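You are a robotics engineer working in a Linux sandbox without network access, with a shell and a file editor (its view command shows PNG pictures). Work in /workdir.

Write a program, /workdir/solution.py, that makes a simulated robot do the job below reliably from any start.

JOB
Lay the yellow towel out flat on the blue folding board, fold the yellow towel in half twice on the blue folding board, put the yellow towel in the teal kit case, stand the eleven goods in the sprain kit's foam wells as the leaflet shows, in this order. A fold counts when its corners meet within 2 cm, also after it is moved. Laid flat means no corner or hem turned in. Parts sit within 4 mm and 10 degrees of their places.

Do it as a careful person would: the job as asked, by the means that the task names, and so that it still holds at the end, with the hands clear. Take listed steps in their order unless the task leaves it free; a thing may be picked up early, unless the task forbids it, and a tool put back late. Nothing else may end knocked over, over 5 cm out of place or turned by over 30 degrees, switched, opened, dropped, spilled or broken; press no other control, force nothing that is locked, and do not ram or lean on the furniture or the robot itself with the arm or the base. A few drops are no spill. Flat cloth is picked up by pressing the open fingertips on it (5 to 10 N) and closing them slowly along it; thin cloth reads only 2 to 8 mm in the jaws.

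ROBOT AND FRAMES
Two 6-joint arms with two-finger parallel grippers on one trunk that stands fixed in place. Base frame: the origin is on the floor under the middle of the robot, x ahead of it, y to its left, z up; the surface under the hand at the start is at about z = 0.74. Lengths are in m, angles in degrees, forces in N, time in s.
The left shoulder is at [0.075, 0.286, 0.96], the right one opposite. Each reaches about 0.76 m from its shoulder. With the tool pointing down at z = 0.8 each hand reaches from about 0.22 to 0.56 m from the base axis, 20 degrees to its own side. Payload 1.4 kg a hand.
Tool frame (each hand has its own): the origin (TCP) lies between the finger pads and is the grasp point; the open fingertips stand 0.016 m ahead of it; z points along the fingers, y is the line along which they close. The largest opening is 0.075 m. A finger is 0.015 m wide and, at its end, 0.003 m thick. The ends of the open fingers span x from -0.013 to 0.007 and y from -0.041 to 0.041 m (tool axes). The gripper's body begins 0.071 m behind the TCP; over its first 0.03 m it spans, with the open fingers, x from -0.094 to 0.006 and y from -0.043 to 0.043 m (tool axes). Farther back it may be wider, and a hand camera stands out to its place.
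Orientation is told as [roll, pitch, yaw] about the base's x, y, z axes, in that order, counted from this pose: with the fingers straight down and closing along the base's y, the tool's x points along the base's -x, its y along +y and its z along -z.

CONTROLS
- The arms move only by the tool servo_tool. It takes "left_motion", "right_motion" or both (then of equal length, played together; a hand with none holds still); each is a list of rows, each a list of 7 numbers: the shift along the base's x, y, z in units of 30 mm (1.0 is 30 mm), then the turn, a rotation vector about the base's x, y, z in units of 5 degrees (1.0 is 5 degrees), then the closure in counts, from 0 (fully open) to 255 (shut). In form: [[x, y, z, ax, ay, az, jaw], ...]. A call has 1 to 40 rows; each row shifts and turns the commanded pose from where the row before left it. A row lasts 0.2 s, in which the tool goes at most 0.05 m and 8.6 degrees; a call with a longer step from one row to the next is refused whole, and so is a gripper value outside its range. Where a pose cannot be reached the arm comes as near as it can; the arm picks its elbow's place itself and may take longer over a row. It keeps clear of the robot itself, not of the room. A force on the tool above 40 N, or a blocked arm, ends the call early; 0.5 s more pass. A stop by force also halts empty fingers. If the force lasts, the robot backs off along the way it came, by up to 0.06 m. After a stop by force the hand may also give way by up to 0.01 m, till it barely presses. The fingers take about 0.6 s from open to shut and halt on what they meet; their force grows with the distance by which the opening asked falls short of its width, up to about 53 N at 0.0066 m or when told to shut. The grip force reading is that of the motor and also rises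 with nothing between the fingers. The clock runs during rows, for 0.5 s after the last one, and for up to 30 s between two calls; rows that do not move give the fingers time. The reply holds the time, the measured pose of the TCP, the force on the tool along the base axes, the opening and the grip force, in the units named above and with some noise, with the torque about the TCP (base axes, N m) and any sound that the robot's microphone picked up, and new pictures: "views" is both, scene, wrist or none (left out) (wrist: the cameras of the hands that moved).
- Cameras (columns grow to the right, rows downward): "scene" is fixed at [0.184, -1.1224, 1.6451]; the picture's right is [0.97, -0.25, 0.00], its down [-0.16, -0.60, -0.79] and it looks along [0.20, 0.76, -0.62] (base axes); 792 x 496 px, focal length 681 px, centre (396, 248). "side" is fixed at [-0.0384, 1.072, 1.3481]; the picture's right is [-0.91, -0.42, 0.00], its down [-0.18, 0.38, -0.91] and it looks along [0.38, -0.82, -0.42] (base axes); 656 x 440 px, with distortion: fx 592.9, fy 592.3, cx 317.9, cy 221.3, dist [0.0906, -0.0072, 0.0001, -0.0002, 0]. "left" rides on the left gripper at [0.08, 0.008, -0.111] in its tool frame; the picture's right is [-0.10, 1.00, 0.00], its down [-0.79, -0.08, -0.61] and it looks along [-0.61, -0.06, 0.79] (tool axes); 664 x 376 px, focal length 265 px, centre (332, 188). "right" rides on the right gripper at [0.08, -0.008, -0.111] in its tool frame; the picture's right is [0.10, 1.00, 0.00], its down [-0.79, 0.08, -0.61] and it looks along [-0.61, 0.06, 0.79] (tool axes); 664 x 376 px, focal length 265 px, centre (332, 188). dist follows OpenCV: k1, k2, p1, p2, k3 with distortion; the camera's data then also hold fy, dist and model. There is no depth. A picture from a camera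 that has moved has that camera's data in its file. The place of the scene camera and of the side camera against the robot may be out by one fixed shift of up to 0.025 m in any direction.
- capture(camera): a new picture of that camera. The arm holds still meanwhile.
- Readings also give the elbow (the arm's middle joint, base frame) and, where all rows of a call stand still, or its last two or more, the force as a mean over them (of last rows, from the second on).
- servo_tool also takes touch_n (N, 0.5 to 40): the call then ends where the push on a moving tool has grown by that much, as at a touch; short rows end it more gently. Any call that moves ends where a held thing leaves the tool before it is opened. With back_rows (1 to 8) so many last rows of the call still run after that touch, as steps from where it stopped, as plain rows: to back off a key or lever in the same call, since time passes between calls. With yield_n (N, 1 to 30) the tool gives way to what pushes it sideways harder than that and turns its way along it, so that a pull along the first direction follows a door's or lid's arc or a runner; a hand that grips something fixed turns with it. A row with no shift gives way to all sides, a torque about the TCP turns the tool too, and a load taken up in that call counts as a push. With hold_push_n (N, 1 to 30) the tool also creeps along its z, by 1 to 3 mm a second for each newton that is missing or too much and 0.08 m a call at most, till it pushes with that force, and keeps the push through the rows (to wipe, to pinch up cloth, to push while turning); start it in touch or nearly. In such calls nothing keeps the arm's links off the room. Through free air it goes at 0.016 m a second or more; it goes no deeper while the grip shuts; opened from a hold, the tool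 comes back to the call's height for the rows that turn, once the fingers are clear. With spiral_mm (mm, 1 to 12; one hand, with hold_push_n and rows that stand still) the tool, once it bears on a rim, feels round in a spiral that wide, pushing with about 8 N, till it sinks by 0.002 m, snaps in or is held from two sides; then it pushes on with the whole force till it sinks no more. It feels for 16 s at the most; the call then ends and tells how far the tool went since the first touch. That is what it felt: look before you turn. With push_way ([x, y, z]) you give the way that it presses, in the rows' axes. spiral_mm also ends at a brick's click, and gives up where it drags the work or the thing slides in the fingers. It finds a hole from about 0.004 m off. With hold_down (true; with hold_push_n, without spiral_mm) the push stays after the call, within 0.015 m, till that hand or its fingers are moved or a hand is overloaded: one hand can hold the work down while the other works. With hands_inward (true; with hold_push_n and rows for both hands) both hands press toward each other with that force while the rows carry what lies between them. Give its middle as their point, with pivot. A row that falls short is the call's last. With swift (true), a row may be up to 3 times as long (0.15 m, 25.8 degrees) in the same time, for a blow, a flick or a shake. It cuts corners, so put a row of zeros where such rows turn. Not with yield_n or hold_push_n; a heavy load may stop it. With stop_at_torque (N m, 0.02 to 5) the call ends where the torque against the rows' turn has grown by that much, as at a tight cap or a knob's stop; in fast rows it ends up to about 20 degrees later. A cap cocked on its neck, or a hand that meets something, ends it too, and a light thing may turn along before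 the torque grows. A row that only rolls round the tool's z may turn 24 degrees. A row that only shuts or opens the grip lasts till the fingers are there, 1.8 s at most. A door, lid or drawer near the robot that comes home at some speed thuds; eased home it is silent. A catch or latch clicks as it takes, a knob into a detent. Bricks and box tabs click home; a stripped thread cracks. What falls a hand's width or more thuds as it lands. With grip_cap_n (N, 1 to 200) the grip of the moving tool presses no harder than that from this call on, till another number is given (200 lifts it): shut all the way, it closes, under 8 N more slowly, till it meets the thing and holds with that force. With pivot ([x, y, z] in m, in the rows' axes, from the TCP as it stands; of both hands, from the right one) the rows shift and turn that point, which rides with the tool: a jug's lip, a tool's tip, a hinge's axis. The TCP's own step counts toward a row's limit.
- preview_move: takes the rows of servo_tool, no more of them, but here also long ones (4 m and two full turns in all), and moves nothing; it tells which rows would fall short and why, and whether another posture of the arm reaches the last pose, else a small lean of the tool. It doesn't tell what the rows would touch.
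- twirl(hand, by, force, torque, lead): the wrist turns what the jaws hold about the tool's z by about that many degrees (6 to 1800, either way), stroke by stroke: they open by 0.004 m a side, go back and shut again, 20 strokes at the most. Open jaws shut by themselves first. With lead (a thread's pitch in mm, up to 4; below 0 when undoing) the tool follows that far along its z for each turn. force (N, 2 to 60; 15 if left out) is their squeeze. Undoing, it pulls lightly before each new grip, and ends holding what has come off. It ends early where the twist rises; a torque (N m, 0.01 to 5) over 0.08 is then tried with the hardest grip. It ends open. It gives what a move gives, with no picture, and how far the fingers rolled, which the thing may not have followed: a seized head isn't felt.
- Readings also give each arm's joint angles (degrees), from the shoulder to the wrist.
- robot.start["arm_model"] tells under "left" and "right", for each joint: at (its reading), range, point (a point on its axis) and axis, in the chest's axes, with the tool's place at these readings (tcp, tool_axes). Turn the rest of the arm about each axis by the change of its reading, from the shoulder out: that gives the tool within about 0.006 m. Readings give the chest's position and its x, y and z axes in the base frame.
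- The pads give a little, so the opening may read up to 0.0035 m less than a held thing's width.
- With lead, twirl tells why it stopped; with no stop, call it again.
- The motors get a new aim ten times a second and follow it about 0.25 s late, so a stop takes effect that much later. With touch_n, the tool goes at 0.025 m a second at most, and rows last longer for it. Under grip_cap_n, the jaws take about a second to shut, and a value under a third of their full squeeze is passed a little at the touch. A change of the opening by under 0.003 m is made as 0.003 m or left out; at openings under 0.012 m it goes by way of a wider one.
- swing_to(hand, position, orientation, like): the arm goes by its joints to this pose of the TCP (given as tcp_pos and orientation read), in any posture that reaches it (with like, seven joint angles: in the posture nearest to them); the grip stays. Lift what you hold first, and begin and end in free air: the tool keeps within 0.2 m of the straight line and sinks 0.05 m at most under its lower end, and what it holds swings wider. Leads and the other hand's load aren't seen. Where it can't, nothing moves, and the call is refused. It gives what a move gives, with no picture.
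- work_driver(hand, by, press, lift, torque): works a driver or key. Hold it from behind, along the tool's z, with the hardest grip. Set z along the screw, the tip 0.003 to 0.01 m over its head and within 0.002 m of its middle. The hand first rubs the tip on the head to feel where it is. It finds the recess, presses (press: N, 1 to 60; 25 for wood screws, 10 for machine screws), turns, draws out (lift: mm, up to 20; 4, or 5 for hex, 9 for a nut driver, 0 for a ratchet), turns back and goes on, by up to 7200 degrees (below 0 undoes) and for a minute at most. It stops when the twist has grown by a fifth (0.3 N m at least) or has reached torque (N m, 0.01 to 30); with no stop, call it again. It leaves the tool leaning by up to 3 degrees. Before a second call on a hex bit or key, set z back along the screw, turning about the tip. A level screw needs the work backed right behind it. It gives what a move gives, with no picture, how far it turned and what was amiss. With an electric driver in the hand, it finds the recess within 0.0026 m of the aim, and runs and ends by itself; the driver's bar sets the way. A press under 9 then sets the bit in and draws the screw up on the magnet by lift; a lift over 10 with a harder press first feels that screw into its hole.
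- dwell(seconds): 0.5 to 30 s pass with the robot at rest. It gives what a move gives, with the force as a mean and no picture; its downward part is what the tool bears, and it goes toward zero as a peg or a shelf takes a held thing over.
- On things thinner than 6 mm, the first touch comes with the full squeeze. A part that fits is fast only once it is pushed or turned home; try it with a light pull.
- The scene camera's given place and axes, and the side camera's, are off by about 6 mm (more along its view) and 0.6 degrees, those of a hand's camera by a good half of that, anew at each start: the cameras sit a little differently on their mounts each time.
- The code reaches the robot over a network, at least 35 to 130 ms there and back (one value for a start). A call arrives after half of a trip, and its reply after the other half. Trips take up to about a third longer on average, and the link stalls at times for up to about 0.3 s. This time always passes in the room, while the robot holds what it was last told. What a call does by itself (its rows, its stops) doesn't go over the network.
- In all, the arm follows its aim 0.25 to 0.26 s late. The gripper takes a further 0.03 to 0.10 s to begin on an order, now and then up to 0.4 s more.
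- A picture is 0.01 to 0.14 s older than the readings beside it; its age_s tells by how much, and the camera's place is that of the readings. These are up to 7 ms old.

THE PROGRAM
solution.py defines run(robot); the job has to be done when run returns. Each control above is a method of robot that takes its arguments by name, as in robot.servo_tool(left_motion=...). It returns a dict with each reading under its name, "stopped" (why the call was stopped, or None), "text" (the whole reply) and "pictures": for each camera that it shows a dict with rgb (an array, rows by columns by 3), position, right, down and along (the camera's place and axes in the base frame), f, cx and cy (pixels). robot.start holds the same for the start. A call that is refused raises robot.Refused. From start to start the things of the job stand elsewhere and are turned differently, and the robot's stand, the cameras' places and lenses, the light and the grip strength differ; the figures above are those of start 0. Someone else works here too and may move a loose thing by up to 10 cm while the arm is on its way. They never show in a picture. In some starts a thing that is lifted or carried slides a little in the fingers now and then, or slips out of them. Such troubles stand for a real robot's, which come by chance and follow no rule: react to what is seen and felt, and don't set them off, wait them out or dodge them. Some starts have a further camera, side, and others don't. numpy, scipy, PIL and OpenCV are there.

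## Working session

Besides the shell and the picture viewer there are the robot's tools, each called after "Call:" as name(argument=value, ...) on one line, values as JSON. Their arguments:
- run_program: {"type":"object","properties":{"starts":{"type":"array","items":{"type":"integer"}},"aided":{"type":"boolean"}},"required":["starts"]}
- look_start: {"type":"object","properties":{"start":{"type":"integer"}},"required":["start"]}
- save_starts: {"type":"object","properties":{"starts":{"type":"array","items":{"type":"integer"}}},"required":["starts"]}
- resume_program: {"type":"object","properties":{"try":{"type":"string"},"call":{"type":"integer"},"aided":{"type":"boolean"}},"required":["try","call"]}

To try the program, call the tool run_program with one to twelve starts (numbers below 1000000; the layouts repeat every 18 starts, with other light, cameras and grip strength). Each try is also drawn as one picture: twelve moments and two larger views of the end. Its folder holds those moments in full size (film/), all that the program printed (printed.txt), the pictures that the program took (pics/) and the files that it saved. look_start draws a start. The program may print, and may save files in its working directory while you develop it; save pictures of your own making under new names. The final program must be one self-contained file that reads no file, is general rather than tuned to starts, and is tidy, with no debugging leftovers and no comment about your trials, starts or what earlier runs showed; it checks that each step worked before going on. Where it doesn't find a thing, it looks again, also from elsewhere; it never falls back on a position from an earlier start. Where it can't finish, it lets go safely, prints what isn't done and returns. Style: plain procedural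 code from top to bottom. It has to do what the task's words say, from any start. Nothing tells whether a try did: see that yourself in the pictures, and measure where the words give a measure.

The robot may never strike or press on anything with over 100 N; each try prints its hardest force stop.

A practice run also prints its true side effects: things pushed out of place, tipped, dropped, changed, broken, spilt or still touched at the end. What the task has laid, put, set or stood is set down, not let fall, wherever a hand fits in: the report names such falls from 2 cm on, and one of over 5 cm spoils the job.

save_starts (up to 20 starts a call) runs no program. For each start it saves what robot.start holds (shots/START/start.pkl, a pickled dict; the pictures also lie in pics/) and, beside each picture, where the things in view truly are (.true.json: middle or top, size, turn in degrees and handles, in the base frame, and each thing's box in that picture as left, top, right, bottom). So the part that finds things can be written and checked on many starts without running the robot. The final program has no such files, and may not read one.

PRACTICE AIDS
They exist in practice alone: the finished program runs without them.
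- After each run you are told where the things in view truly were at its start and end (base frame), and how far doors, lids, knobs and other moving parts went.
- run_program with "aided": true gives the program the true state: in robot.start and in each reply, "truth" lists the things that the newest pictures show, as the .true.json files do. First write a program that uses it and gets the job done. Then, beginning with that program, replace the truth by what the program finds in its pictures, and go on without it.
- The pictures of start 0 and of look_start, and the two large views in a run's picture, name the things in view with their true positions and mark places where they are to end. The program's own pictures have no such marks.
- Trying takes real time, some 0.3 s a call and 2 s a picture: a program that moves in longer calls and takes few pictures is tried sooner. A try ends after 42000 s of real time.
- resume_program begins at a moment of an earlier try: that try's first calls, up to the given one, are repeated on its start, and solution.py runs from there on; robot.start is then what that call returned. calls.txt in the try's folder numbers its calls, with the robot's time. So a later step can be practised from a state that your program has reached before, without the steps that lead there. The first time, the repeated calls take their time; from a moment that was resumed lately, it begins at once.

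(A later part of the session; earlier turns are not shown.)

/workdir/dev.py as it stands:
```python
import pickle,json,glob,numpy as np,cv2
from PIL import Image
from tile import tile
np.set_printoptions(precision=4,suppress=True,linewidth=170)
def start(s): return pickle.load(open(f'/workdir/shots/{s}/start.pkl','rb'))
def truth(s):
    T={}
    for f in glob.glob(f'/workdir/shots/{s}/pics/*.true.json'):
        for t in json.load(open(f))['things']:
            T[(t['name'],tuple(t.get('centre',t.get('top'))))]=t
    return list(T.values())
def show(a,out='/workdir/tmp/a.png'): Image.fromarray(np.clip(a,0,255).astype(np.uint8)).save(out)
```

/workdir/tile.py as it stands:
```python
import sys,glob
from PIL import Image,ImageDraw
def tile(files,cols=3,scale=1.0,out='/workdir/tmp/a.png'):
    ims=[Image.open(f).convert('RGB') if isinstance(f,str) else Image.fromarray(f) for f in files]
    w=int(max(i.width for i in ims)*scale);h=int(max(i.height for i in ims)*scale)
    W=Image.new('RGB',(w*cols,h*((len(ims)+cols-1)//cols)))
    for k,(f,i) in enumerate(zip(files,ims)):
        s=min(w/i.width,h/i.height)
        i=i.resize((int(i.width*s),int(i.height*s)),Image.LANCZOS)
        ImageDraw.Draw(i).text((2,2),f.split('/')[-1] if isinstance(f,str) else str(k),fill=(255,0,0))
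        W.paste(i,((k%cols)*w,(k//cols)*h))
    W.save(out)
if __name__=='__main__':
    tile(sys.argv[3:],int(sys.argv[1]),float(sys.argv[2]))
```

View /workdir/tmp/a.png

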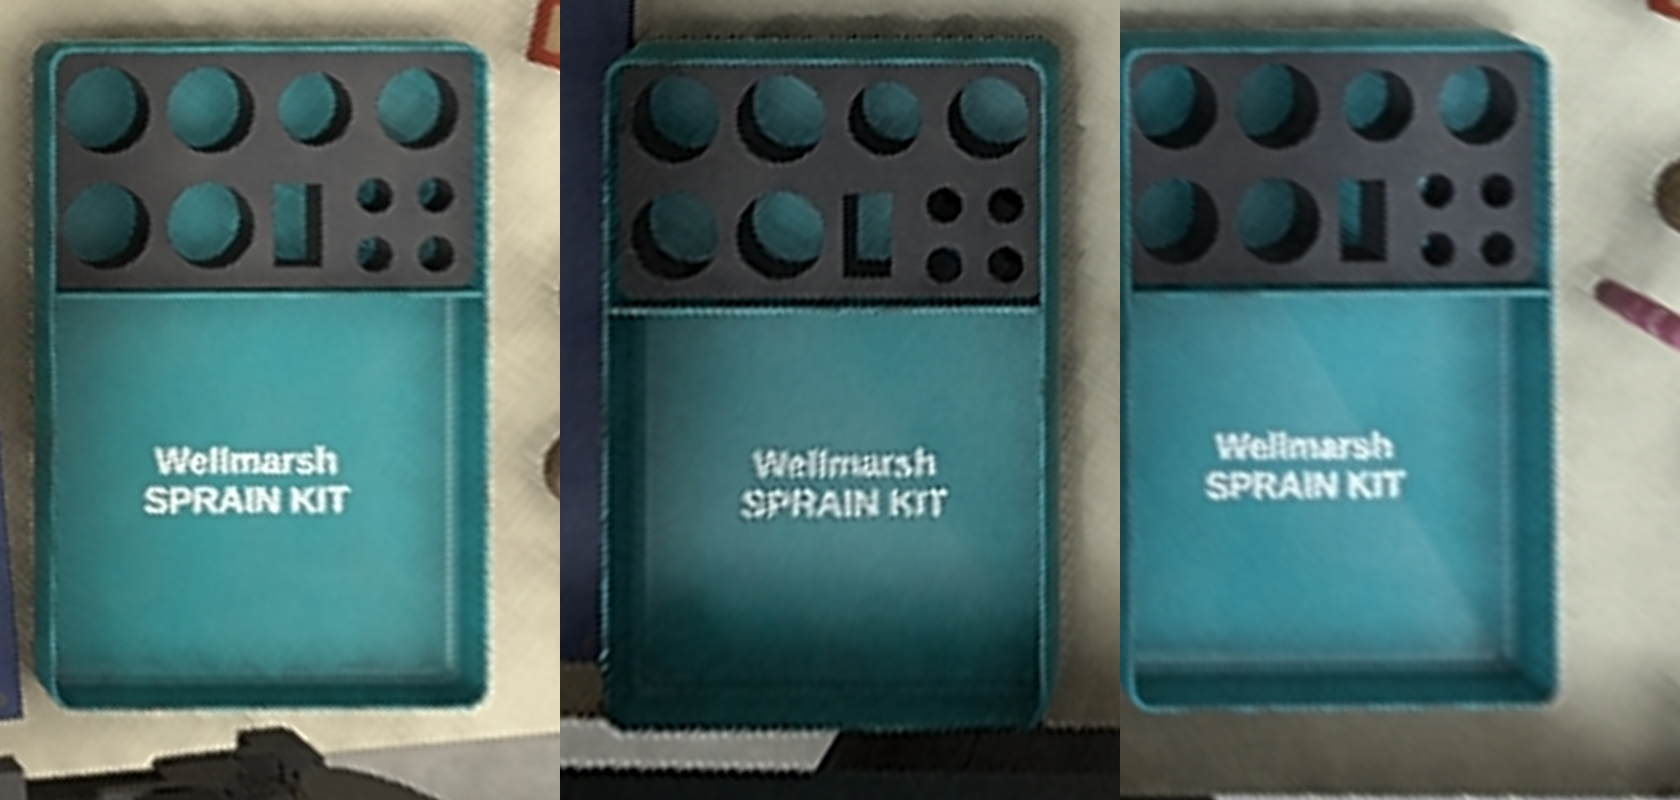

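View /workdir/tmp/b.png

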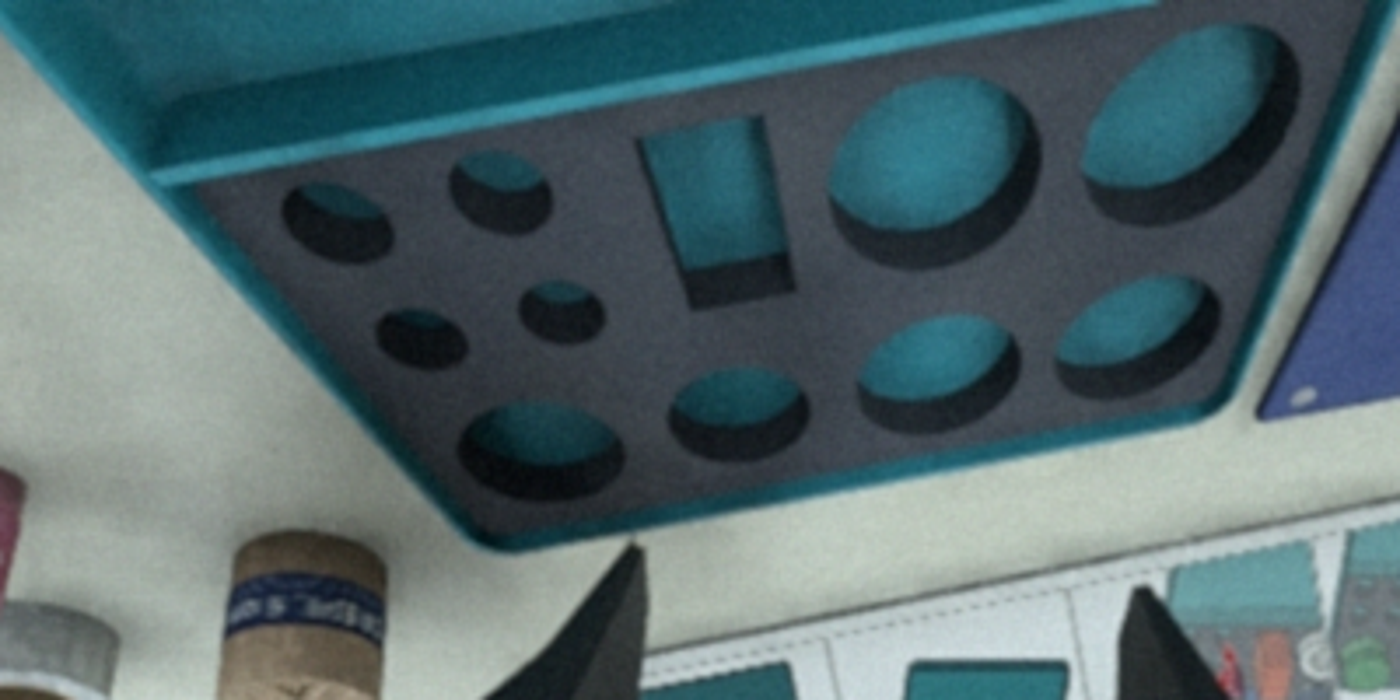

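```bash
cd /workdir; cat > tmp/col.py <<'E'
import sys;sys.path.insert(0,'/workdir')
from dev import *
def proj(c,P):
    R=np.array([c['right'],c['down'],c['along']]);Q=(P-c['position'])@R.T
    return np.stack([c['cx']+c['f']*Q[...,0]/Q[...,2],c['cy']+c['f']*Q[...,1]/Q[...,2]],-1)
rng=np.random.default_rng(0)
for s in range(18):
  st=start(s);T=truth(s)
  for cam in('scene','left'):
    c=st['pictures'][cam];im=cv2.GaussianBlur(c['rgb'].astype(np.float32),(0,0),1)
    b=np.array([t for t in T if 'board' in t['name']][0]['top']);k=np.array([t for t in T if 'case' in t['name'] and 'top' in t][0]['top']);w=np.array([t for t in T if 'towel' in t['name']][0]['centre'])
    def samp(p,r,mn=0):
        uv=proj(c,p+rng.uniform(-1,1,(600,3))*[r[0],r[1],0]).round().astype(int);ok=(uv>=0).all(1)&(uv[:,0]<im.shape[1])&(uv[:,1]<im.shape[0])
        v=im[uv[ok,1],uv[ok,0]];v=v[v.max(1)>mn]
        if len(v)<5:return np.full(3,np.nan)
        return np.median(np.c_[np.log(v[:,0]/v[:,1]),np.log(v[:,2]/v[:,1]),v[:,1]],0)
    tb=samp(b+[0,.26,0],(.2,.04),110)
    print(s,cam[:2],'tab',tb.round(2),*[f'{n} {(samp(p,r,70)-[tb[0],tb[1],0]).round(2)}' for n,p,r in(('brd',b,(.18,.2)),('case',k,(.09,.09)),('tow',w,(.04,.04)))])
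E
python3 tmp/col.py 2>&1 | cut -c1-170
```

```text
0 sc tab [  0.01  -0.11 207.4 ] brd [-0.1   0.33 95.24] case [ -0.71   0.16 146.46] tow [  0.09  -0.75 125.19]
0 le tab [ -0.04  -0.09 208.11] brd [-0.17  0.47 94.43] case [ -0.9    0.18 147.03] tow [  0.06  -0.57 132.41]
1 sc tab [  0.07  -0.15 182.08] brd [-0.13  0.41 82.47] case [ -0.51   0.16 143.16] tow [ 0.11 -0.68 99.24]
1 le tab [  0.05  -0.15 186.96] brd [-0.15  0.44 80.96] case [ -0.84   0.18 133.83] tow [  0.08  -0.66 140.79]
2 sc tab [  0.04  -0.12 230.7 ] brd [ -0.11   0.35 110.56] case [ -0.77   0.13 149.22] tow [  0.11  -0.74 137.93]
2 le tab [ -0.02  -0.13 221.15] brd [ -0.15   0.44 103.53] case [ -0.78   0.17 159.15] tow [  0.07  -0.58 181.62]
3 sc tab [  0.02  -0.13 157.68] brd [-0.13  0.4  77.28] case [ -0.62   0.16 119.37] tow [ 0.11 -0.76 88.23]
3 le tab [  0.07  -0.16 145.98] brd [-0.15  0.45 67.84] case [ -0.73   0.18 116.94] tow [  0.09  -0.66 113.56]
4 sc tab [  0.07  -0.15 228.31] brd [ -0.1    0.38 113.94] case [ -0.5    0.15 172.19] tow [  0.13  -0.84 117.49]
4 le tab [  0.07  -0.21 206.  ] brd [-0.14  0.45 97.06] case [ -0.79   0.18 153.27] tow [  0.08  -0.63 166.01]
5 sc tab [  0.05  -0.1  166.58] brd [-0.13  0.39 88.35] case [ -0.79   0.12 134.44] tow [  0.11  -0.63 112.1 ]
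5 le tab [ -0.07  -0.07 190.19] brd [-0.17  0.46 81.95] case [ -0.9    0.18 130.65] tow [  0.08  -0.56 118.77]
6 sc tab [  0.02  -0.08 195.84] brd [-0.13  0.4  89.48] case [ -0.72   0.16 136.33] tow [  0.11  -0.72 111.03]
6 le tab [  0.02  -0.08 179.72] brd [-0.16  0.45 83.51] case [ -0.78   0.18 136.02] tow [  0.07  -0.55 138.02]
7 sc tab [ -0.05   0.02 162.11] brd [-0.13  0.38 86.16] case [ -0.66   0.14 125.32] tow [  0.11  -0.74 125.87]
7 le tab [ -0.05  -0.03 158.11] brd [-0.16  0.45 73.41] case [ -0.78   0.19 110.5 ] tow [  0.07  -0.6  121.67]
8 sc tab [  0.08  -0.14 218.9 ] brd [ -0.13   0.41 104.11] case [ -0.5    0.16 172.55] tow [  0.1   -0.64 139.91]
8 le tab [  0.06  -0.16 186.38] brd [-0.15  0.45 87.56] case [ -0.71   0.18 147.02] tow [  0.07  -0.61 141.38]
9 sc tab [  0.01  -0.12 166.86] brd [-0.13  0.39 86.46] case [ -0.52   0.16 130.59] tow [ 0.1  -0.63 95.82]
9 le tab [ -0.09  -0.07 164.15] brd [-0.18  0.47 71.77] case [ -0.93   0.19 116.1 ] tow [ 0.08 -0.55 97.54]
10 sc tab [  0.04  -0.15 176.7 ] brd [-0.16  0.45 79.12] case [-0.28  0.13 95.92] tow [  0.08  -0.61 125.95]
10 le tab [ -0.01  -0.11 189.38] brd [-0.16  0.45 87.85] case [ -0.79   0.18 131.67] tow [  0.08  -0.66 123.26]
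11 sc tab [ -0.04  -0.04 186.22] brd [-0.16  0.44 88.42] case [ -0.66   0.18 130.4 ] tow [  0.1   -0.74 101.27]
11 le tab [ -0.03  -0.05 154.16] brd [-0.16  0.46 73.18] case [ -0.85   0.2  111.07] tow [  0.08  -0.63 107.87]
12 sc tab [ -0.08  -0.07 174.91] brd [-0.17  0.45 79.76] case [ -0.84   0.18 127.13] tow [  0.07  -0.61 117.99]
12 le tab [ -0.03  -0.1  198.96] brd [-0.17  0.45 86.98] case [ -0.86   0.18 126.71] tow [  0.07  -0.55 135.47]
13 sc tab [  0.06  -0.15 205.12] brd [-0.14  0.43 97.61] case [ -0.48   0.16 166.54] tow [  0.11  -0.69 118.42]
13 le tab [  0.04  -0.15 190.47] brd [-0.15  0.46 89.4 ] case [ -0.8    0.18 149.68] tow [  0.08  -0.58 143.06]
14 sc tab [  0.04  -0.09 178.24] brd [-0.13  0.41 90.82] case [ -0.57   0.16 138.48] tow [ 0.13 -0.8  99.75]
14 le tab [  0.08  -0.13 175.35] brd [-0.16  0.47 81.62] case [ -0.82   0.18 124.59] tow [  0.08  -0.57 128.88]
15 sc tab [ -0.01  -0.07 206.91] brd [-0.14  0.42 93.29] case [ -0.71   0.15 140.69] tow [  0.1   -0.6  126.11]
15 le tab [  0.02  -0.09 187.7 ] brd [-0.16  0.46 86.35] case [ -0.8    0.18 142.87] tow [  0.08  -0.63 132.79]
16 sc tab [  0.07  -0.2  186.55] brd [-0.13  0.39 90.61] case [ -0.46   0.16 156.62] tow [ 0.12 -0.8  98.66]
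16 le tab [  0.03  -0.18 181.87] brd [-0.15  0.44 78.37] case [ -0.83   0.18 126.47] tow [  0.08  -0.65 123.74]
17 sc tab [  0.    -0.09 215.38] brd [ -0.14   0.41 106.33] case [ -0.4    0.16 178.38] tow [  0.08  -0.66 153.9 ]
17 le tab [  0.01  -0.12 196.08] brd [-0.16  0.46 93.34] case [ -0.83   0.18 154.23] tow [  0.07  -0.66 170.56]
```

```bash
cd /workdir; cat > tmp/cal1.py <<'E'
import sys;sys.path.insert(0,'/workdir')
from dev import *
from scipy.spatial.transform import Rotation as Ro
from scipy.optimize import least_squares
from scipy.ndimage import map_coordinates
log=pickle.load(open('runs/002_start0/log.pkl','rb'))
def mk(c,r,name):
    return dict(rgb=c['rgb'],R=np.array([c['right'],c['down'],c['along']]).T,t=np.array(c['position']),f=c['f'],c=np.array([c['cx'],c['cy']]),name=name,q=r.get(name+'_joint angles'),r=r)
V=[mk(r['pictures'][h],r,h) for r in log for h in('left','right') if h in r['pictures']]
def proj(v,P,R=None,t=None):
    Q=(P-(v['t'] if t is None else t))@(v['R'] if R is None else R)
    return v['c']+v['f']*Q[...,:2]/np.maximum(Q[...,2:],1e-3)
for v in V:
    u,_,w=np.linalg.svd(v['R']);v['R']=u@w;v['R0']=v['R'].copy();v['t0']=v['t'].copy()
    im=cv2.GaussianBlur(v['rgb'].astype(np.float32),(0,0),.7)+4
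    v['im']=im;v['a']=np.log(im[...,0]/im[...,1]);v['b']=np.log(im[...,2]/im[...,1])
M={}
for h in('left','right'):
    m=np.max([v['im'].max(2) for v in V if v['name']==h],0)<110
    M[h]=cv2.dilate(m.astype(np.uint8),np.ones((9,9)))>0
def Rz(a): return Ro.from_euler('z',a).as_matrix()
# case params
names=['x','y','yaw','zf','uf','un','v0','v1','v2','v3','rb','rs','rj','rr','rv','vb','bw','bl','va','vc','ua','uc','bx','by']
p0=dict(x=.447,y=-.149,yaw=np.radians(1),zf=.757,uf=.137,un=.079,v0=.078,v1=.026,v2=-.026,v3=-.078,rb=.022,rs=.0185,rj=.0205,rr=.022,rv=.009,vb=-.0175,bw=.012,bl=.021,va=-.055,vc=-.086,ua=.064,uc=.094,bx=.455,by=.2)
def model(p):
    P=[];N=[];K=[]
    def circ(u,v,r,n):
        a=np.arange(n)*2*np.pi/n;d=np.c_[np.cos(a),np.sin(a),0*a]
        P.append([u,v,p['zf']]+r*d);N.append(d);K.append([0]*n)
    def rect(u,v,hu,hv,z,n,k,e=.85):
        s=np.linspace(-e,e,n);o=np.ones(n)
        for a,b,d in((o,s,(1,0,0)),(-o,s,(-1,0,0)),(s,o,(0,1,0)),(s,-o,(0,-1,0))):
            P.append(np.c_[u+a*hu,v+b*hv,o*z]);N.append(np.tile(d,(n,1)));K.append([k]*n)
    for u,v,r in(('uf','v0','rb'),('uf','v1','rb'),('uf','v2','rs'),('uf','v3','rj'),('un','v0','rr'),('un','v1','rr')): circ(p[u],p[v],p[r],24)
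    for u in('ua','uc'):
        for v in('va','vc'): circ(p[u],p[v],p['rv'],12)
    rect(p['un'],p['vb'],p['bl'],p['bw'],p['zf'],4,0,.7)
    rect(0,0,.169,.111,.764,24,1)
    P=[np.vstack(P)@Rz(p['yaw']).T+[p['x'],p['y'],0]];N=[np.vstack(N)@Rz(p['yaw']).T]
    rect(p['bx'],p['by'],.188,.208,.746,30,2,.97)
    return np.vstack(P),np.vstack(N),np.concatenate(K)
def samp(im,uv): return map_coordinates(im,[uv[...,1]-.5,uv[...,0]-.5],order=1,mode='nearest')
def measure(v,p,rng,kinds):
    P,N,K=model(p);ray=P-v['t'];fac=(N[:,:2]*ray[:,:2]).sum(1)/np.abs(ray[:,2])
    dz=np.where((fac<0)&(K==2),-.006,0);P=P+np.outer(dz,[0,0,1])
    uv=proj(v,P);T=proj(v,P+np.cross([0,0,1],N)*1e-3)-uv;n=np.c_[T[:,1],-T[:,0]];n/=np.linalg.norm(n,axis=1)[:,None]+1e-12
    n*=np.sign((n*(proj(v,P+N*1e-3)-uv)).sum(1))[:,None]
    s=np.arange(-rng-1.5,rng+1.51,.5);L=uv[:,None]+s[None,:,None]*n[:,None]
    ok=(L>1).all((1,2))&(L[...,0]<663).all(1)&(L[...,1]<375).all(1)&(samp(M[v['name']].astype(np.float32),L).max(1)==0)&np.isin(K,kinds)
    ok&=~((K==1)&(fac<0.05))&~((K==0)&(fac>-0.0)&(fac<.25))
    G=samp(v['im'][...,1],L);Rr=samp(v['im'][...,0],L)
    pr=np.where((K==0)[:,None],G*np.sign(fac)[:,None],Rr)
    g=pr[:,2:]-pr[:,:-2];i=g[:,1:-1].argmax(1)+1;j=np.arange(len(i));a,b,c=g[j,i-1],g[j,i],g[j,i+1]
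    off=s[i+1]+.5*np.clip((a-c)/(2*(a-2*b+c)-1e-9),-1,1)
    ok&=(b>np.where(K==0,3,10))&(np.abs(off)<rng)
    return dict(i=j[ok],dz=dz[ok],uv=(uv+n*off[:,None])[ok],n=n[ok])
def resid(v,m,P,R,t): return ((proj(v,P[m['i']]+np.outer(m['dz'],[0,0,1]),R,t)-m['uv'])*m['n']).sum(1)
def coarse(v,p):
    g=np.mgrid[-.3:.3:.008,-.5:.6:.008].reshape(2,-1).T+[.45,0]
    c=(g-[p['x'],p['y']])@Rz(p['yaw'])[:2,:2];inc=(np.abs(c)<[.169,.111]).all(1);fo=inc&(c[:,0]>.046);inb=(np.abs(g-[p['bx'],p['by']])<[.188,.208]).all(1)
    P=np.c_[g,np.where(inc,.76,.745)];teal=cv2.GaussianBlur((v['a']<-.45).astype(np.float32),(0,0),2);blue=cv2.GaussianBlur(((v['b']>.15)&(v['a']>-.45)&(v['a']<-.1)).astype(np.float32),(0,0),2)
    uv=proj(v,P);ok=(uv>0).all(1)&(uv<[664,376]).all(1)&(samp(M[v['name']].astype(np.float32),uv)==0);P=P[ok]
    wt=np.where(fo,0,np.where(inc,1,-1))[ok];wb=np.where(fo,0,np.where(inb,1,-1))[ok]
    best=np.zeros(3)
    for st in(3,1.5,.75,.4):
        C=best+np.mgrid[-1:2,-1:2,-1:2].reshape(3,-1).T*st
        sc=[]
        for r in C:
            uv=proj(v,P,Ro.from_rotvec(r,degrees=True).as_matrix()@v['R']);sc.append(samp(teal,uv)@wt+samp(blue,uv)@wb)
        best=C[np.argmax(sc)]
    v['R']=Ro.from_rotvec(best,degrees=True).as_matrix()@v['R']
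def refine(v,p,sched):
    P=model(p)[0]
    for rng,k in sched:
        m=measure(v,p,rng,k);d0=Ro.from_matrix(v['R']@v['R0'].T).as_rotvec()
        x=least_squares(lambda x:np.r_[resid(v,m,P,Ro.from_rotvec(x[:3]).as_matrix()@v['R0'],v['t0']+x[3:]),x[:3]/.1,x[3:]/.015],np.r_[d0,v['t']-v['t0']],loss='soft_l1',f_scale=max(.4,rng/6)).x
        v['R']=Ro.from_rotvec(x[:3]).as_matrix()@v['R0'];v['t']=v['t0']+x[3:]
    v['m']=m;return resid(v,m,P,v['R'],v['t'])
if __name__=='__main__':
    p=dict(p0)
    for v in V:
        coarse(v,p);refine(v,p,[(16,[1,2]),(12,[1,2]),(8,[0,1,2]),(5,[0,1,2]),(4,[0,1,2]),(3,[0,1,2]),(2.5,[0,1,2])])
    free=names[:-2]
    for it in range(3):
        def f(x):
            q=dict(p);q.update(zip(free,x));P=model(q)[0];y=x[len(free):].reshape(-1,6)
            return np.concatenate([np.r_[resid(v,v['m'],P,Ro.from_rotvec(z[:3]).as_matrix()@v['R0'],v['t0']+z[3:]),z[:3]/.2,z[3:]/.03] for v,z in zip(V,y)])
        x=least_squares(f,np.r_[[p[k] for k in free],np.ravel([np.r_[Ro.from_matrix(v['R']@v['R0'].T).as_rotvec(),v['t']-v['t0']] for v in V])],loss='cauchy',f_scale=.5,x_scale='jac',max_nfev=15).x
        p.update(zip(free,x))
        for v,z in zip(V,x[len(free):].reshape(-1,6)):
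            v['R']=Ro.from_rotvec(z[:3]).as_matrix()@v['R0'];v['t']=v['t0']+z[3:];v['res']=refine(v,p,[(3,[0,1,2]),(2,[0,1,2])])
    print({k:round(float(x)*1000,1) for k,x in p.items()})
    for v in V:
        print(v['name'],len(v['res']),np.median(np.abs(v['res'])).round(2),'dt',((v['t']-v['t0'])*1000).round(1),'dR',np.degrees(Ro.from_matrix(v['R']@v['R0'].T).as_rotvec()).round(1),'cam',np.degrees(Ro.from_matrix(v['R0'].T@v['R']).as_rotvec()).round(1),v['q'])
    pickle.dump((p,V),open('tmp/cal1.pkl','wb'))
    out=[]
    for v in [V[i] for i in(0,6,14,19,20,21)]:
        im=cv2.resize(v['rgb'][:220],None,fx=1.3,fy=1.3)
        for u in proj(v,model(p)[0]): cv2.circle(im,tuple(np.clip(u*1.3,-99,2000).astype(int)),1,(255,0,0),-1)
        out.append(im)
    tile(out,2)
E
time python3 tmp/cal1.py
```

```text
{'x': 447.1, 'y': -150.3, 'yaw': 25.7, 'zf': 757.7, 'uf': 136.6, 'un': 77.5, 'v0': 80.2, 'v1': 26.8, 'v2': -26.8, 'v3': -79.4, 'rb': 22.2, 'rs': 18.6, 'rj': 20.8, 'rr': 22.2, 'rv': 9.3, 'vb': -17.6, 'bw': 12.3, 'bl': 21.3, 'va': -57.1, 'vc': -88.5, 'ua': 62.2, 'uc': 92.3, 'bx': 455.0, 'by': 200.0}
left 167 0.22 dt [-8.4  2.  -0.1] dR [-2.8 -3.3 -0.1] cam [-3.6 -2.1 -1.3] [43.3, 14.6, 0.0, 91.3, 73.2, 89.0, 42.3]
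right 152 0.21 dt [ -6.6 -10.2  -7.5] dR [-2.1 -3.9 -4.9] cam [-3.8 -4.8  2.4] [-42.2, 6.2, 0.0, 102.4, 72.6, 89.8, -41.2]
left 124 0.13 dt [-4.8  1.8 -4.3] dR [-1.5 -4.2  0.6] cam [-4.4  0.5 -0.3] [19.1, 17.4, 0.0, 82.3, 79.2, 89.5, 2.5]
left 183 0.13 dt [-5.4  2.8 -4.3] dR [-1.2 -4.1 -0.3] cam [-4.2  0.2  0.6] [16.5, 29.7, 0.0, 63.7, 85.8, 89.7, -1.2]
left 174 0.11 dt [-7.   2.5  2.4] dR [-1.4 -3.   0.1] cam [-3.2  0.5  0.3] [26.6, 28.8, 0.0, 79.0, 54.8, 89.6, -1.4]
left 207 0.15 dt [-9.2 -1.4  5. ] dR [-2.3 -3.   0.3] cam [-3.8  0.7  0.3] [41.8, 40.4, 0.0, 72.4, 37.8, 90.1, -0.1]
left 212 0.17 dt [-12.2  -2.5   7. ] dR [-2.  -3.1 -0.4] cam [-3.2 -1.7 -0.6] [39.6, 40.5, 0.0, 71.3, 37.3, 90.1, 35.7]
left 202 0.11 dt [-9.9 -3.5  6.1] dR [-2.7 -2.9  1. ] cam [-2.7  2.8  1.1] [44.1, 40.1, 0.0, 74.2, 36.8, 90.5, -32.9]
left 93 0.19 dt [-3.8 -1.9  1. ] dR [-2.9 -2.8 -0.5] cam [-4.   0.6  0.9] [51.8, 39.3, 0.0, 74.9, 64.4, 92.8, -3.7]
left 145 0.1 dt [-6.2 -0.4 -3.3] dR [ 0.1 -4.8  0.3] cam [-2.8  3.3  2.1] [6.9, -0.8, 0.0, 110.0, 70.6, 90.5, -39.5]
left 191 0.11 dt [-6.5  4.2 -5.3] dR [ 2.2 -3.6 -0.3] cam [-3.1  2.1  2.1] [-24.8, 18.9, 0.0, 88.8, 72.5, 89.5, -31.4]
left 59 0.13 dt [-6.4  5.8 -4.7] dR [ 2.3 -3.3 -0.1] cam [-3.9  0.9  0.8] [-23.7, 8.4, 0.0, 91.4, 79.2, 89.4, -1.0]
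right 203 0.16 dt [-10.9   4.4  -6.7] dR [-0.3 -5.2 -5.2] cam [-5.2 -3.4  3.9] [-10.1, 13.7, 0.0, 87.1, 77.9, 89.2, -2.7]
right 207 0.17 dt [-7.9  4.1 -5.8] dR [-0.1 -5.  -5.5] cam [-5.  -3.3  4.4] [-8.3, 29.1, 0.0, 64.0, 85.4, 89.4, 0.6]
right 216 0.11 dt [-15.5   9.2 -10. ] dR [ 1.6 -4.3 -5.7] cam [-4.6 -3.5  4.5] [16.9, 29.2, 0.0, 79.1, 72.9, 89.9, 0.6]
right 220 0.15 dt [-10.5   8.1  -6. ] dR [ 3.3 -3.2 -5.1] cam [-4.1 -3.5  4.3] [18.5, 36.3, 0.0, 78.7, 45.5, 90.1, 1.0]
right 93 0.27 dt [-36.3   5.8   5.8] dR [ 3.5 -3.8 -5.2] cam [-4.5 -4.8  3.2] [18.0, 35.6, 0.0, 96.2, 11.1, 90.3, 0.7]
right 65 0.43 dt [14.  11.9 -1.7] dR [3.5 1.6 3.1] cam [-3.   3.   2.6] [19.0, 35.4, 0.0, 100.1, 3.5, 90.4, -36.4]
right 137 0.12 dt [-4.2  9.4  4.2] dR [ 4.  -3.  -3.6] cam [-3.4 -1.4  5. ] [14.7, 34.6, 0.0, 98.7, 7.6, 90.4, 34.1]
right 196 0.16 dt [-5.2  9.5 -2.3] dR [ 3.4 -3.8 -5.3] cam [-4.5 -2.6  5.2] [15.9, 36.0, 0.0, 86.5, 33.3, 89.6, 21.0]
right 212 0.24 dt [-17.8  10.8 -14.1] dR [ 2.5 -3.4 -6.2] cam [-4.3 -4.   4.7] [37.3, 48.3, 0.0, 60.2, 72.8, 89.7, 0.4]
right 67 0.07 dt [-15.   13.2 -10.1] dR [ 4.4 -0.6 -4.6] cam [-3.6 -3.6  3.9] [45.7, 47.4, 0.0, 61.5, 40.7, 89.4, -0.1]
right 189 0.22 dt [-12.    7.9  -7.7] dR [ 0.6 -5.  -5.7] cam [-4.9 -3.6  4.5] [1.3, 13.9, 0.0, 91.6, 73.0, 90.9, 0.9]
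real	0m19.759s
user	0m24.770s
sys	0m0.843s
```

View /workdir/tmp/a.png

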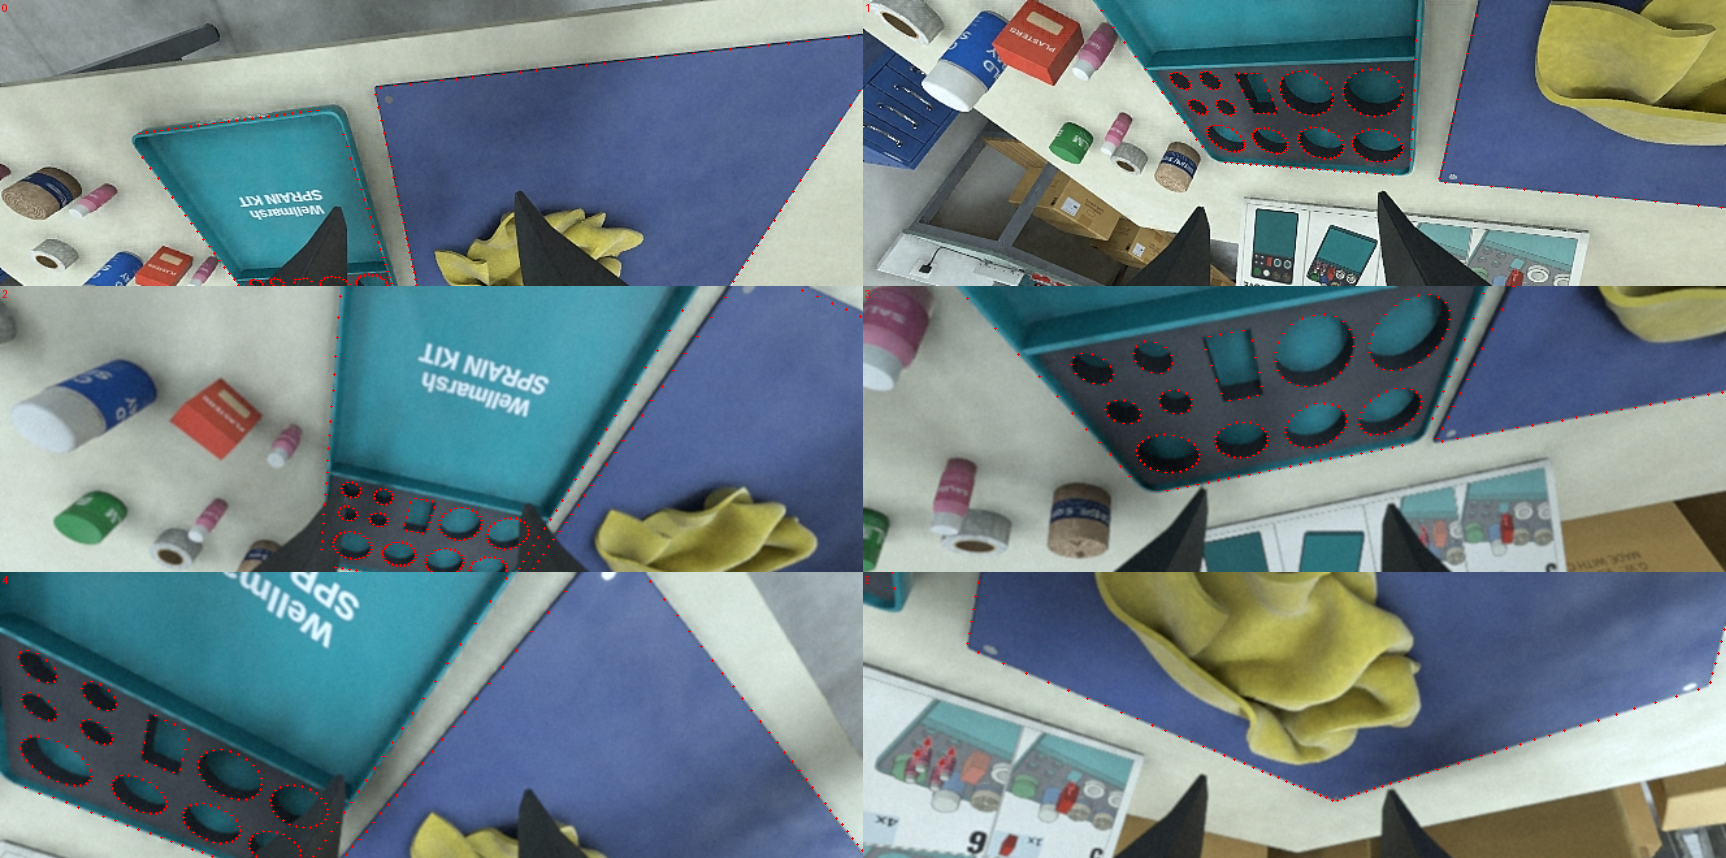

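```bash
cd /workdir; cat > tmp/cal2.py <<'E'
import sys;sys.path.insert(0,'/workdir');sys.path.insert(0,'/workdir/tmp')
from cal1 import *
p,V=pickle.load(open('tmp/cal1.pkl','rb'))
PT=np.array([[0.06,0,0],[.08,0,.96],[.08,0,1.224],[.325,0,1.284],[.399,0,1.284],[.4344,0,1.284]]);TCP=np.array([.5653,0,1.24]);RT=np.array([[0,0,1],[0,1,0],[-1,0,0.]])
Q0=np.array([0,0,90,0,90,0.])
def fk(h,q):
    s=1 if h=='left' else -1
    AX=np.array([[0,0,-s],[0,1,0],[0,1,0],[0,1,0],[0,0,s],[-s,0,0.]])
    R=np.eye(3);t=np.array([0,.3*s,0]);P=[];A=[]
    for p,a,d in zip(PT,AX,np.radians(q-Q0)):
        P.append(R@p+t);A.append(R@a);r=Ro.from_rotvec(a*d).as_matrix();t=t+R@(p-r@p);R=R@r
    return R@TCP+t,R@RT,np.array(P),np.array(A)
for h in('left','right'):
    W=[v for v in V if v['name']==h and len(v['res'])>100]
    for v in W: v['q6']=np.delete(v['q'],2)
    t,R,_,_=fk(h,W[0]['q6']);ct=R.T@(W[0]['t0']-t);cR=R.T@W[0]['R0']
    print(h,ct,cR, [np.abs(fk(h,v['q6'])[0]-v['r'][h+'_tcp_pos']).max().round(4) for v in W])
    def pose(v,x):
        t,R,P,A=fk(h,v['q6']);tau=np.array([np.cross(t-P[j],[0,0,-1])@A[j] for j in range(6)])
        t,R,_,_=fk(h,v['q6']+x[:6]+x[12:18]*tau)
        return R@Ro.from_rotvec(x[6:9],degrees=True).as_matrix()@cR,t+R@(ct+x[9:12]/1000)+x[18:21]/1000,t
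    def f(x):
        o=[]
        for v in W:
            R,t,_=pose(v,x);o+=[np.degrees(Ro.from_matrix(v['R']@R.T).as_rotvec())/.3,(v['t']-t)/.002]
        return np.r_[np.ravel(o),x/sig]
    for sig in(np.r_[[5]*6,[.5]*3,[3]*3,[1e-3]*6,[1e-3]*3],np.r_[[5]*6,[.5]*3,[3]*3,[5]*6,[1e-3]*3],np.r_[[1e-3]*6,[5]*3,[13]*3,[1e-3]*6,[10]*3]):
        r=least_squares(f,np.zeros(21),loss='soft_l1');print(r.cost,r.x.round(1))
        if sig[12]>1:
          for v,e in zip(W,r.fun[:-21].reshape(-1,6)): print((e*[.3,.3,.3,2,2,2]).round(1),((pose(v,r.x)[2]-fk(h,v['q6'])[0])*1000).round(1))
E
python3 tmp/cal2.py
```

```text
left [ 0.0803  0.0083 -0.1104] [[-0.0961 -0.7883 -0.6077]
 [ 0.9954 -0.0764 -0.0582]
 [-0.0005 -0.6105  0.792 ]] [np.float64(0.0002), np.float64(0.0003), np.float64(0.0003), np.float64(0.0005), np.float64(0.0002), np.float64(0.0003), np.float64(0.0005), np.float64(0.0002), np.float64(0.0004)]
30.989483092850982 [ 0.8 -3.2  4.3 -5.5  0.3  0.6 -0.1  0.2 -0.1  3.   1.4 -6.4  0.   0.   0.   0.  -0.   0.  -0.   0.  -0. ]
28.291324419465 [ 0.7 -3.3  3.6 -5.   0.3  0.5 -0.1  0.1 -0.1  3.   1.1 -4.3  0.   0.   1.6  3.1 -1.6  2.6 -0.   0.   0. ]
[-0.1 -0.  -0.   0.7  0.   2.7] [ 0.3 -5.2 -1.2]
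[-0.5 -0.   0.5  2.5  2.  -0.4] [ 3.3 -4.9 -1.2]
[-0.4  0.1 -0.3  0.2  4.5 -3.2] [ 4.8 -5.7  1.8]
[ 0.2  0.7 -0.  -0.6  3.1  1.1] [ 1.2 -6.2  6.3]
[ 0.1 -0.2  0.2 -2.6 -0.9 -0.2] [-1.6 -6.8 11.7]
[ 0.4 -0.3 -0.3 -3.6 -1.3  0.8] [-2.  -6.6 12.4]
[-0.2 -0.1  0.8 -4.4 -4.2 -0.7] [-2.1 -6.4 11.9]
[ 0.1 -0.2  0.3  0.2 -1.1  2.2] [ 3.3 -2.7 -5.2]
[-0.1  0.2 -0.3 -1.4  8.  -4.1] [ 5.5 -1.3 -0.6]
75.29813776490627 [  0.   -0.   -0.   -0.   -0.   -0.   -0.3  -3.6   0.1  -7.    1.8   0.9   0.   -0.   -0.    0.   -0.   -0.  -14.1   2.4  -0.1]
right [ 0.0797 -0.0076 -0.1109] [[ 0.0976 -0.7868 -0.6095]
 [ 0.9952  0.0776  0.0592]
 [ 0.0007 -0.6124  0.7906]] [np.float64(0.0005), np.float64(0.0003), np.float64(0.0003), np.float64(0.0003), np.float64(0.0002), np.float64(0.0005), np.float64(0.0004), np.float64(0.0003), np.float64(0.0003)]
45.73102981801924 [ 0.1 -2.   2.5 -4.1 -0.4  5.3  0.2 -1.   0.2  8.9 -4.4  0.1 -0.   0.   0.   0.   0.   0.  -0.  -0.  -0. ]
43.659645712577394 [ 0.1 -3.6  3.8 -4.3 -0.   5.4 -0.2 -0.9  0.2  6.9 -4.1  0.5 -0.   3.2 -2.7  2.5  0.9  1.3 -0.  -0.  -0. ]
[  0.3   0.1   0.6   3.  -21.6   0.4] [ 3.6  2.3 -2.9]
[-0.  -0.4  0.2 -2.  -5.1  1.8] [ 5.1  4.2 -1.6]
[ 0.1 -0.3 -0.1 -0.8 -5.7  0. ] [6.8 4.3 0.3]
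[ 0.1  0.1 -0.2 -3.5  3.2 -3.3] [ 3.4  6.5 -0.4]
[-0.2  0.1 -0.  -1.7  1.3 -0.8] [3.3 6.9 4.7]
[-0.3  0.1  0.8 -0.  -1.3  2.9] [ 2.1  5.4 10.4]
[ 0.  -0.4 -0.3  1.2 -0.2  0. ] [3.9 6.5 6.6]
[-0.3  0.1 -0.7 -6.3  8.  -9.6] [2.4 8.6 1.1]
[ 0.  -0.  -0.2 -1.4 -0.7  0.9] [ 4.3  5.2 -1.6]
49.1568114153735 [  0.   -0.   -0.   -0.   -0.    0.   -0.5  -4.4   5.5  -7.3   9.   11.5  -0.   -0.   -0.    0.   -0.   -0.  -17.8  -1.7   3.4]
```

```bash
cd /workdir; sed -i "s/rect(0,0,.169,.111,.764,24,1)/rect(0,0,p['cl'],p['cw'],p['cz'],24,1)/; s/rect(p\['bx'\],p\['by'\],.188,.208,.746,30,2,.97)/rect(p['bx'],p['by'],p['hx'],p['hy'],.746,30,2,.97)/; s/^names=\['x','y',/names=['cl','cw','cz','hx','hy','x',/; s/^p0=dict(/p0=dict(cl=.169,cw=.111,cz=.764,hx=.19,hy=.21,/; s/for it in range(3):/for it in range(4):/; s/refine(v,p,\[(3,\[0,1,2\]),(2,\[0,1,2\])\])/refine(v,p,[(8,[0,1,2]),(5,[0,1,2]),(3,[0,1,2])])/; s/loss='cauchy',f_scale=.5/loss='soft_l1',f_scale=.3/" tmp/cal1.py; python3 tmp/cal1.py | cut -c1-420; python3 tmp/cal2.py | grep -v float64
```

```text
{'cl': 168.8, 'cw': 110.5, 'cz': 762.2, 'hx': 188.6, 'hy': 208.3, 'x': 448.3, 'y': -149.0, 'yaw': 22.0, 'zf': 757.1, 'uf': 135.1, 'un': 76.0, 'v0': 79.5, 'v1': 26.4, 'v2': -26.6, 'v3': -78.7, 'rb': 22.0, 'rs': 18.5, 'rj': 20.5, 'rr': 22.0, 'rv': 8.9, 'vb': -17.7, 'bw': 12.1, 'bl': 21.1, 'va': -56.8, 'vc': -87.9, 'ua': 61.1, 'uc': 91.1, 'bx': 455.0, 'by': 200.0}
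left 165 0.1 dt [-10.6  -1.5  -3.2] dR [-2.4 -3.7 -0.1] cam [-3.9 -1.7 -1.1] [43.3, 14.6, 0.0, 91.3, 73.2, 89.0, 42.3]
right 161 0.37 dt [ 10.7  -4.6 -22.2] dR [-1.2 -3.7 -4.5] cam [-3.6 -3.9  2.6] [-42.2, 6.2, 0.0, 102.4, 72.6, 89.8, -41.2]
left 131 0.1 dt [-8.  -3.1 -4.6] dR [-1.  -4.5  0.8] cam [-4.5  1.1 -0.1] [19.1, 17.4, 0.0, 82.3, 79.2, 89.5, 2.5]
left 187 0.09 dt [-7.5 -1.9 -4.8] dR [-0.7 -4.4 -0.1] cam [-4.3  0.8  0.8] [16.5, 29.7, 0.0, 63.7, 85.8, 89.7, -1.2]
left 180 0.11 dt [-8.6 -1.2  0.7] dR [-1.  -3.3  0.3] cam [-3.3  0.9  0.6] [26.6, 28.8, 0.0, 79.0, 54.8, 89.6, -1.4]
left 220 0.13 dt [-9.4 -3.2  2.9] dR [-2.1 -3.3  0.4] cam [-3.8  0.9  0.7] [41.8, 40.4, 0.0, 72.4, 37.8, 90.1, -0.1]
left 230 0.2 dt [-11.8  -3.5   3.8] dR [-1.8 -3.4 -0.4] cam [-3.5 -1.6 -0.3] [39.6, 40.5, 0.0, 71.3, 37.3, 90.1, 35.7]
left 211 0.14 dt [-9.9 -4.5  4.2] dR [-2.5 -3.2  0.9] cam [-2.7  2.9  1.4] [44.1, 40.1, 0.0, 74.2, 36.8, 90.5, -32.9]
left 93 0.12 dt [-7.1 -4.7 -2.7] dR [-2.7 -3.5 -0.3] cam [-4.   1.4  1.2] [51.8, 39.3, 0.0, 74.9, 64.4, 92.8, -3.7]
left 152 0.14 dt [-6.8 -1.7 -1.5] dR [ 0.4 -4.7  0.4] cam [-2.6  3.4  2.1] [6.9, -0.8, 0.0, 110.0, 70.6, 90.5, -39.5]
left 204 0.17 dt [-6.4  3.5 -2. ] dR [ 2.5 -3.5 -0.3] cam [-2.8  2.3  2.2] [-24.8, 18.9, 0.0, 88.8, 72.5, 89.5, -31.4]
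left 58 0.12 dt [-4.9  6.2 -2.9] dR [ 2.3 -3.1 -0.1] cam [-3.7  0.9  0.9] [-23.7, 8.4, 0.0, 91.4, 79.2, 89.4, -1.0]
right 201 0.12 dt [-10.7   6.6 -11.8] dR [-0.1 -5.4 -5.4] cam [-5.5 -3.3  4.1] [-10.1, 13.7, 0.0, 87.1, 77.9, 89.2, -2.7]
right 211 0.13 dt [ -9.8   6.8 -10.7] dR [-0.  -5.4 -5.8] cam [-5.4 -3.4  4.6] [-8.3, 29.1, 0.0, 64.0, 85.4, 89.4, 0.6]
right 226 0.12 dt [-14.8   9.9 -13.6] dR [ 1.8 -4.5 -5.8] cam [-4.8 -3.4  4.6] [16.9, 29.2, 0.0, 79.1, 72.9, 89.9, 0.6]
right 227 0.15 dt [-10.7   8.9  -9. ] dR [ 3.4 -3.5 -5.2] cam [-4.4 -3.5  4.4] [18.5, 36.3, 0.0, 78.7, 45.5, 90.1, 1.0]
right 183 0.19 dt [-9.9 10.2 -3.4] dR [ 4.5 -2.5 -3.9] cam [-3.7 -3.1  4.2] [18.0, 35.6, 0.0, 96.2, 11.1, 90.3, 0.7]
right 144 0.19 dt [-11.7   4.6  -6. ] dR [ 5.  -2.8 -4.1] cam [-3.3 -5.6  2.8] [19.0, 35.4, 0.0, 100.1, 3.5, 90.4, -36.4]
right 137 0.12 dt [-3.9  9.5  1.5] dR [ 4.2 -3.3 -3.7] cam [-3.7 -1.3  5.3] [14.7, 34.6, 0.0, 98.7, 7.6, 90.4, 34.1]
right 205 0.12 dt [-5.  10.2 -5.3] dR [ 3.6 -4.1 -5.4] cam [-4.8 -2.6  5.4] [15.9, 36.0, 0.0, 86.5, 33.3, 89.6, 21.0]
right 220 0.13 dt [-18.7   9.7 -16.2] dR [ 2.8 -3.7 -6.1] cam [-4.7 -3.9  4.6] [37.3, 48.3, 0.0, 60.2, 72.8, 89.7, 0.4]
right 67 0.1 dt [-14.5  12.2  -9.9] dR [ 4.4 -0.6 -4.5] cam [-3.6 -3.4  3.9] [45.7, 47.4, 0.0, 61.5, 40.7, 89.4, -0.1]
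right 189 0.13 dt [-10.1   9.2 -12.1] dR [ 0.8 -5.1 -5.8] cam [-5.  -3.5  4.7] [1.3, 13.9, 0.0, 91.6, 73.0, 90.9, 0.9]
left [ 0.0803  0.0083 -0.1104] [[-0.0961 -0.7883 -0.6077]
 [ 0.9954 -0.0764 -0.0582]
25.525417193310528 [ 1.  -2.8  3.9 -5.4  0.9  0.9 -0.1 -0.  -0.   4.7  0.1 -6.1 -0.   0.   0.   0.  -0.   0.  -0.   0.  -0. ]
22.74040220596546 [ 1.  -3.   2.9 -4.8  0.9  0.8 -0.1 -0.1  0.   4.3 -0.1 -3.5 -0.   0.   3.2  1.8 -1.2  3.  -0.   0.  -0. ]
[-0.1  0.   0.  -0.2 -0.8  0.7] [ 0.9 -5.6 -1.3]
[-0.4 -0.1  0.7  0.4 -0.8 -0.4] [ 3.9 -5.1 -0.9]
[-0.3  0.  -0.1 -0.6  2.  -3.1] [ 5.2 -6.1  1.9]
[ 0.3  0.6  0.1 -0.6  1.6  0.9] [ 1.4 -6.9  5.7]
[ 0.2 -0.3  0.1 -0.6 -0.7 -0. ] [-2.  -7.7 10.5]
[ 0.4 -0.4 -0.6 -1.6  1.1 -0.1] [-2.3 -7.5 10.9]
[-0.1 -0.2  0.6 -2.3 -4.4 -0.4] [-2.6 -7.2 10.8]
[-0.1 -0.1  0.3  0.7 -1.7  3.5] [ 4.  -2.5 -4.4]
[-0.2  0.2 -0.3 -1.1  9.  -0.9] [ 6.1 -1.1 -0.1]
69.45906897384337 [  0.   -0.   -0.   -0.    0.   -0.   -0.8  -3.7   0.1  -4.    0.9   0.8  -0.   -0.   -0.    0.   -0.    0.  -12.6  -1.   -0.6]
right [ 0.0797 -0.0076 -0.1109] [[ 0.0976 -0.7868 -0.6095]
 [ 0.9952  0.0776  0.0592]
62.024431485199685 [ 0.1 -3.1  4.8 -5.5 -0.1  5.5 -0.2 -0.7  0.1  4.6 -2.2  3.  -0.   0.   0.   0.   0.   0.  -0.  -0.  -0. ]
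59.953510635011625 [ 0.1 -3.9  5.  -5.8 -0.   5.5 -0.2 -0.4  0.1  4.7 -2.1  3.1  0.   1.6 -0.6  2.3  1.4  1.6 -0.  -0.  -0. ]
[  1.5   0.1   1.1  19.7 -19.2  -6.8] [ 2.5  3.1 -7.3]
[ 0.1 -0.5  0.1 -2.8 -4.7  3.7] [ 4.4  4.1 -5.3]
[ 0.1 -0.5 -0.3 -4.3 -4.3  0.7] [ 6.9  3.9 -1.7]
[ 0.2  0.1 -0.2 -2.7  2.3 -1. ] [ 2.8  6.  -2.6]
[-0.1 -0.1 -0.  -2.1  0.3 -0.8] [1.9 6.  4.7]
[-0.3  0.5  0.3 -1.3  1.8  0.8] [-2.4  4.6  9.6]
[-0.2 -0.3 -0.3  0.6  2.1  0.3] [-5.4  2.9  9.1]
[-0.4  0.   0.5  0.3 -1.   0.3] [-1.3  4.  11.8]
[-0.1 -0.5 -0.4  0.8 -0.2 -0.8] [1.9 5.4 7. ]
[-0.3 -0.  -0.5 -7.1  4.9 -7.7] [2.8 8.4 0.7]
[ 0.2 -0.  -0.3 -0.1 -1.1  3.5] [ 3.3  4.9 -5.3]
78.66217119831171 [  0.   -0.   -0.   -0.   -0.    0.   -0.5  -4.5   5.5  -5.8   9.3  13.1  -0.   -0.   -0.    0.   -0.   -0.  -16.7  -1.4   1.2]
```

```bash
cd /workdir
python3 - <<'E'
import sys;sys.path.insert(0,'/workdir')
from dev import *
out=[]
for s,h in((0,'left'),(2,'left'),(2,'right'),(8,'right')):
    out.append(cv2.resize(start(s)['pictures'][h]['rgb'][120:220,215:445],None,fx=3.6,fy=3.6,interpolation=cv2.INTER_CUBIC))
tile([np.clip((o/255.)**.6*255,0,255).astype(np.uint8) for o in out],2)
a=np.array(Image.open('tmp/a.png'))
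b=cv2.resize(start(2)['pictures']['scene']['rgb'][110:310,370:590],None,fx=3.6,fy=3.6,interpolation=cv2.INTER_CUBIC)
c=cv2.resize(start(15)['pictures']['scene']['rgb'][50:250,370:590],None,fx=3.6,fy=3.6,interpolation=cv2.INTER_CUBIC)
show((np.hstack([b,c])/255.)**.6*255,'tmp/b.png')
E
```

```text
(no output)
```

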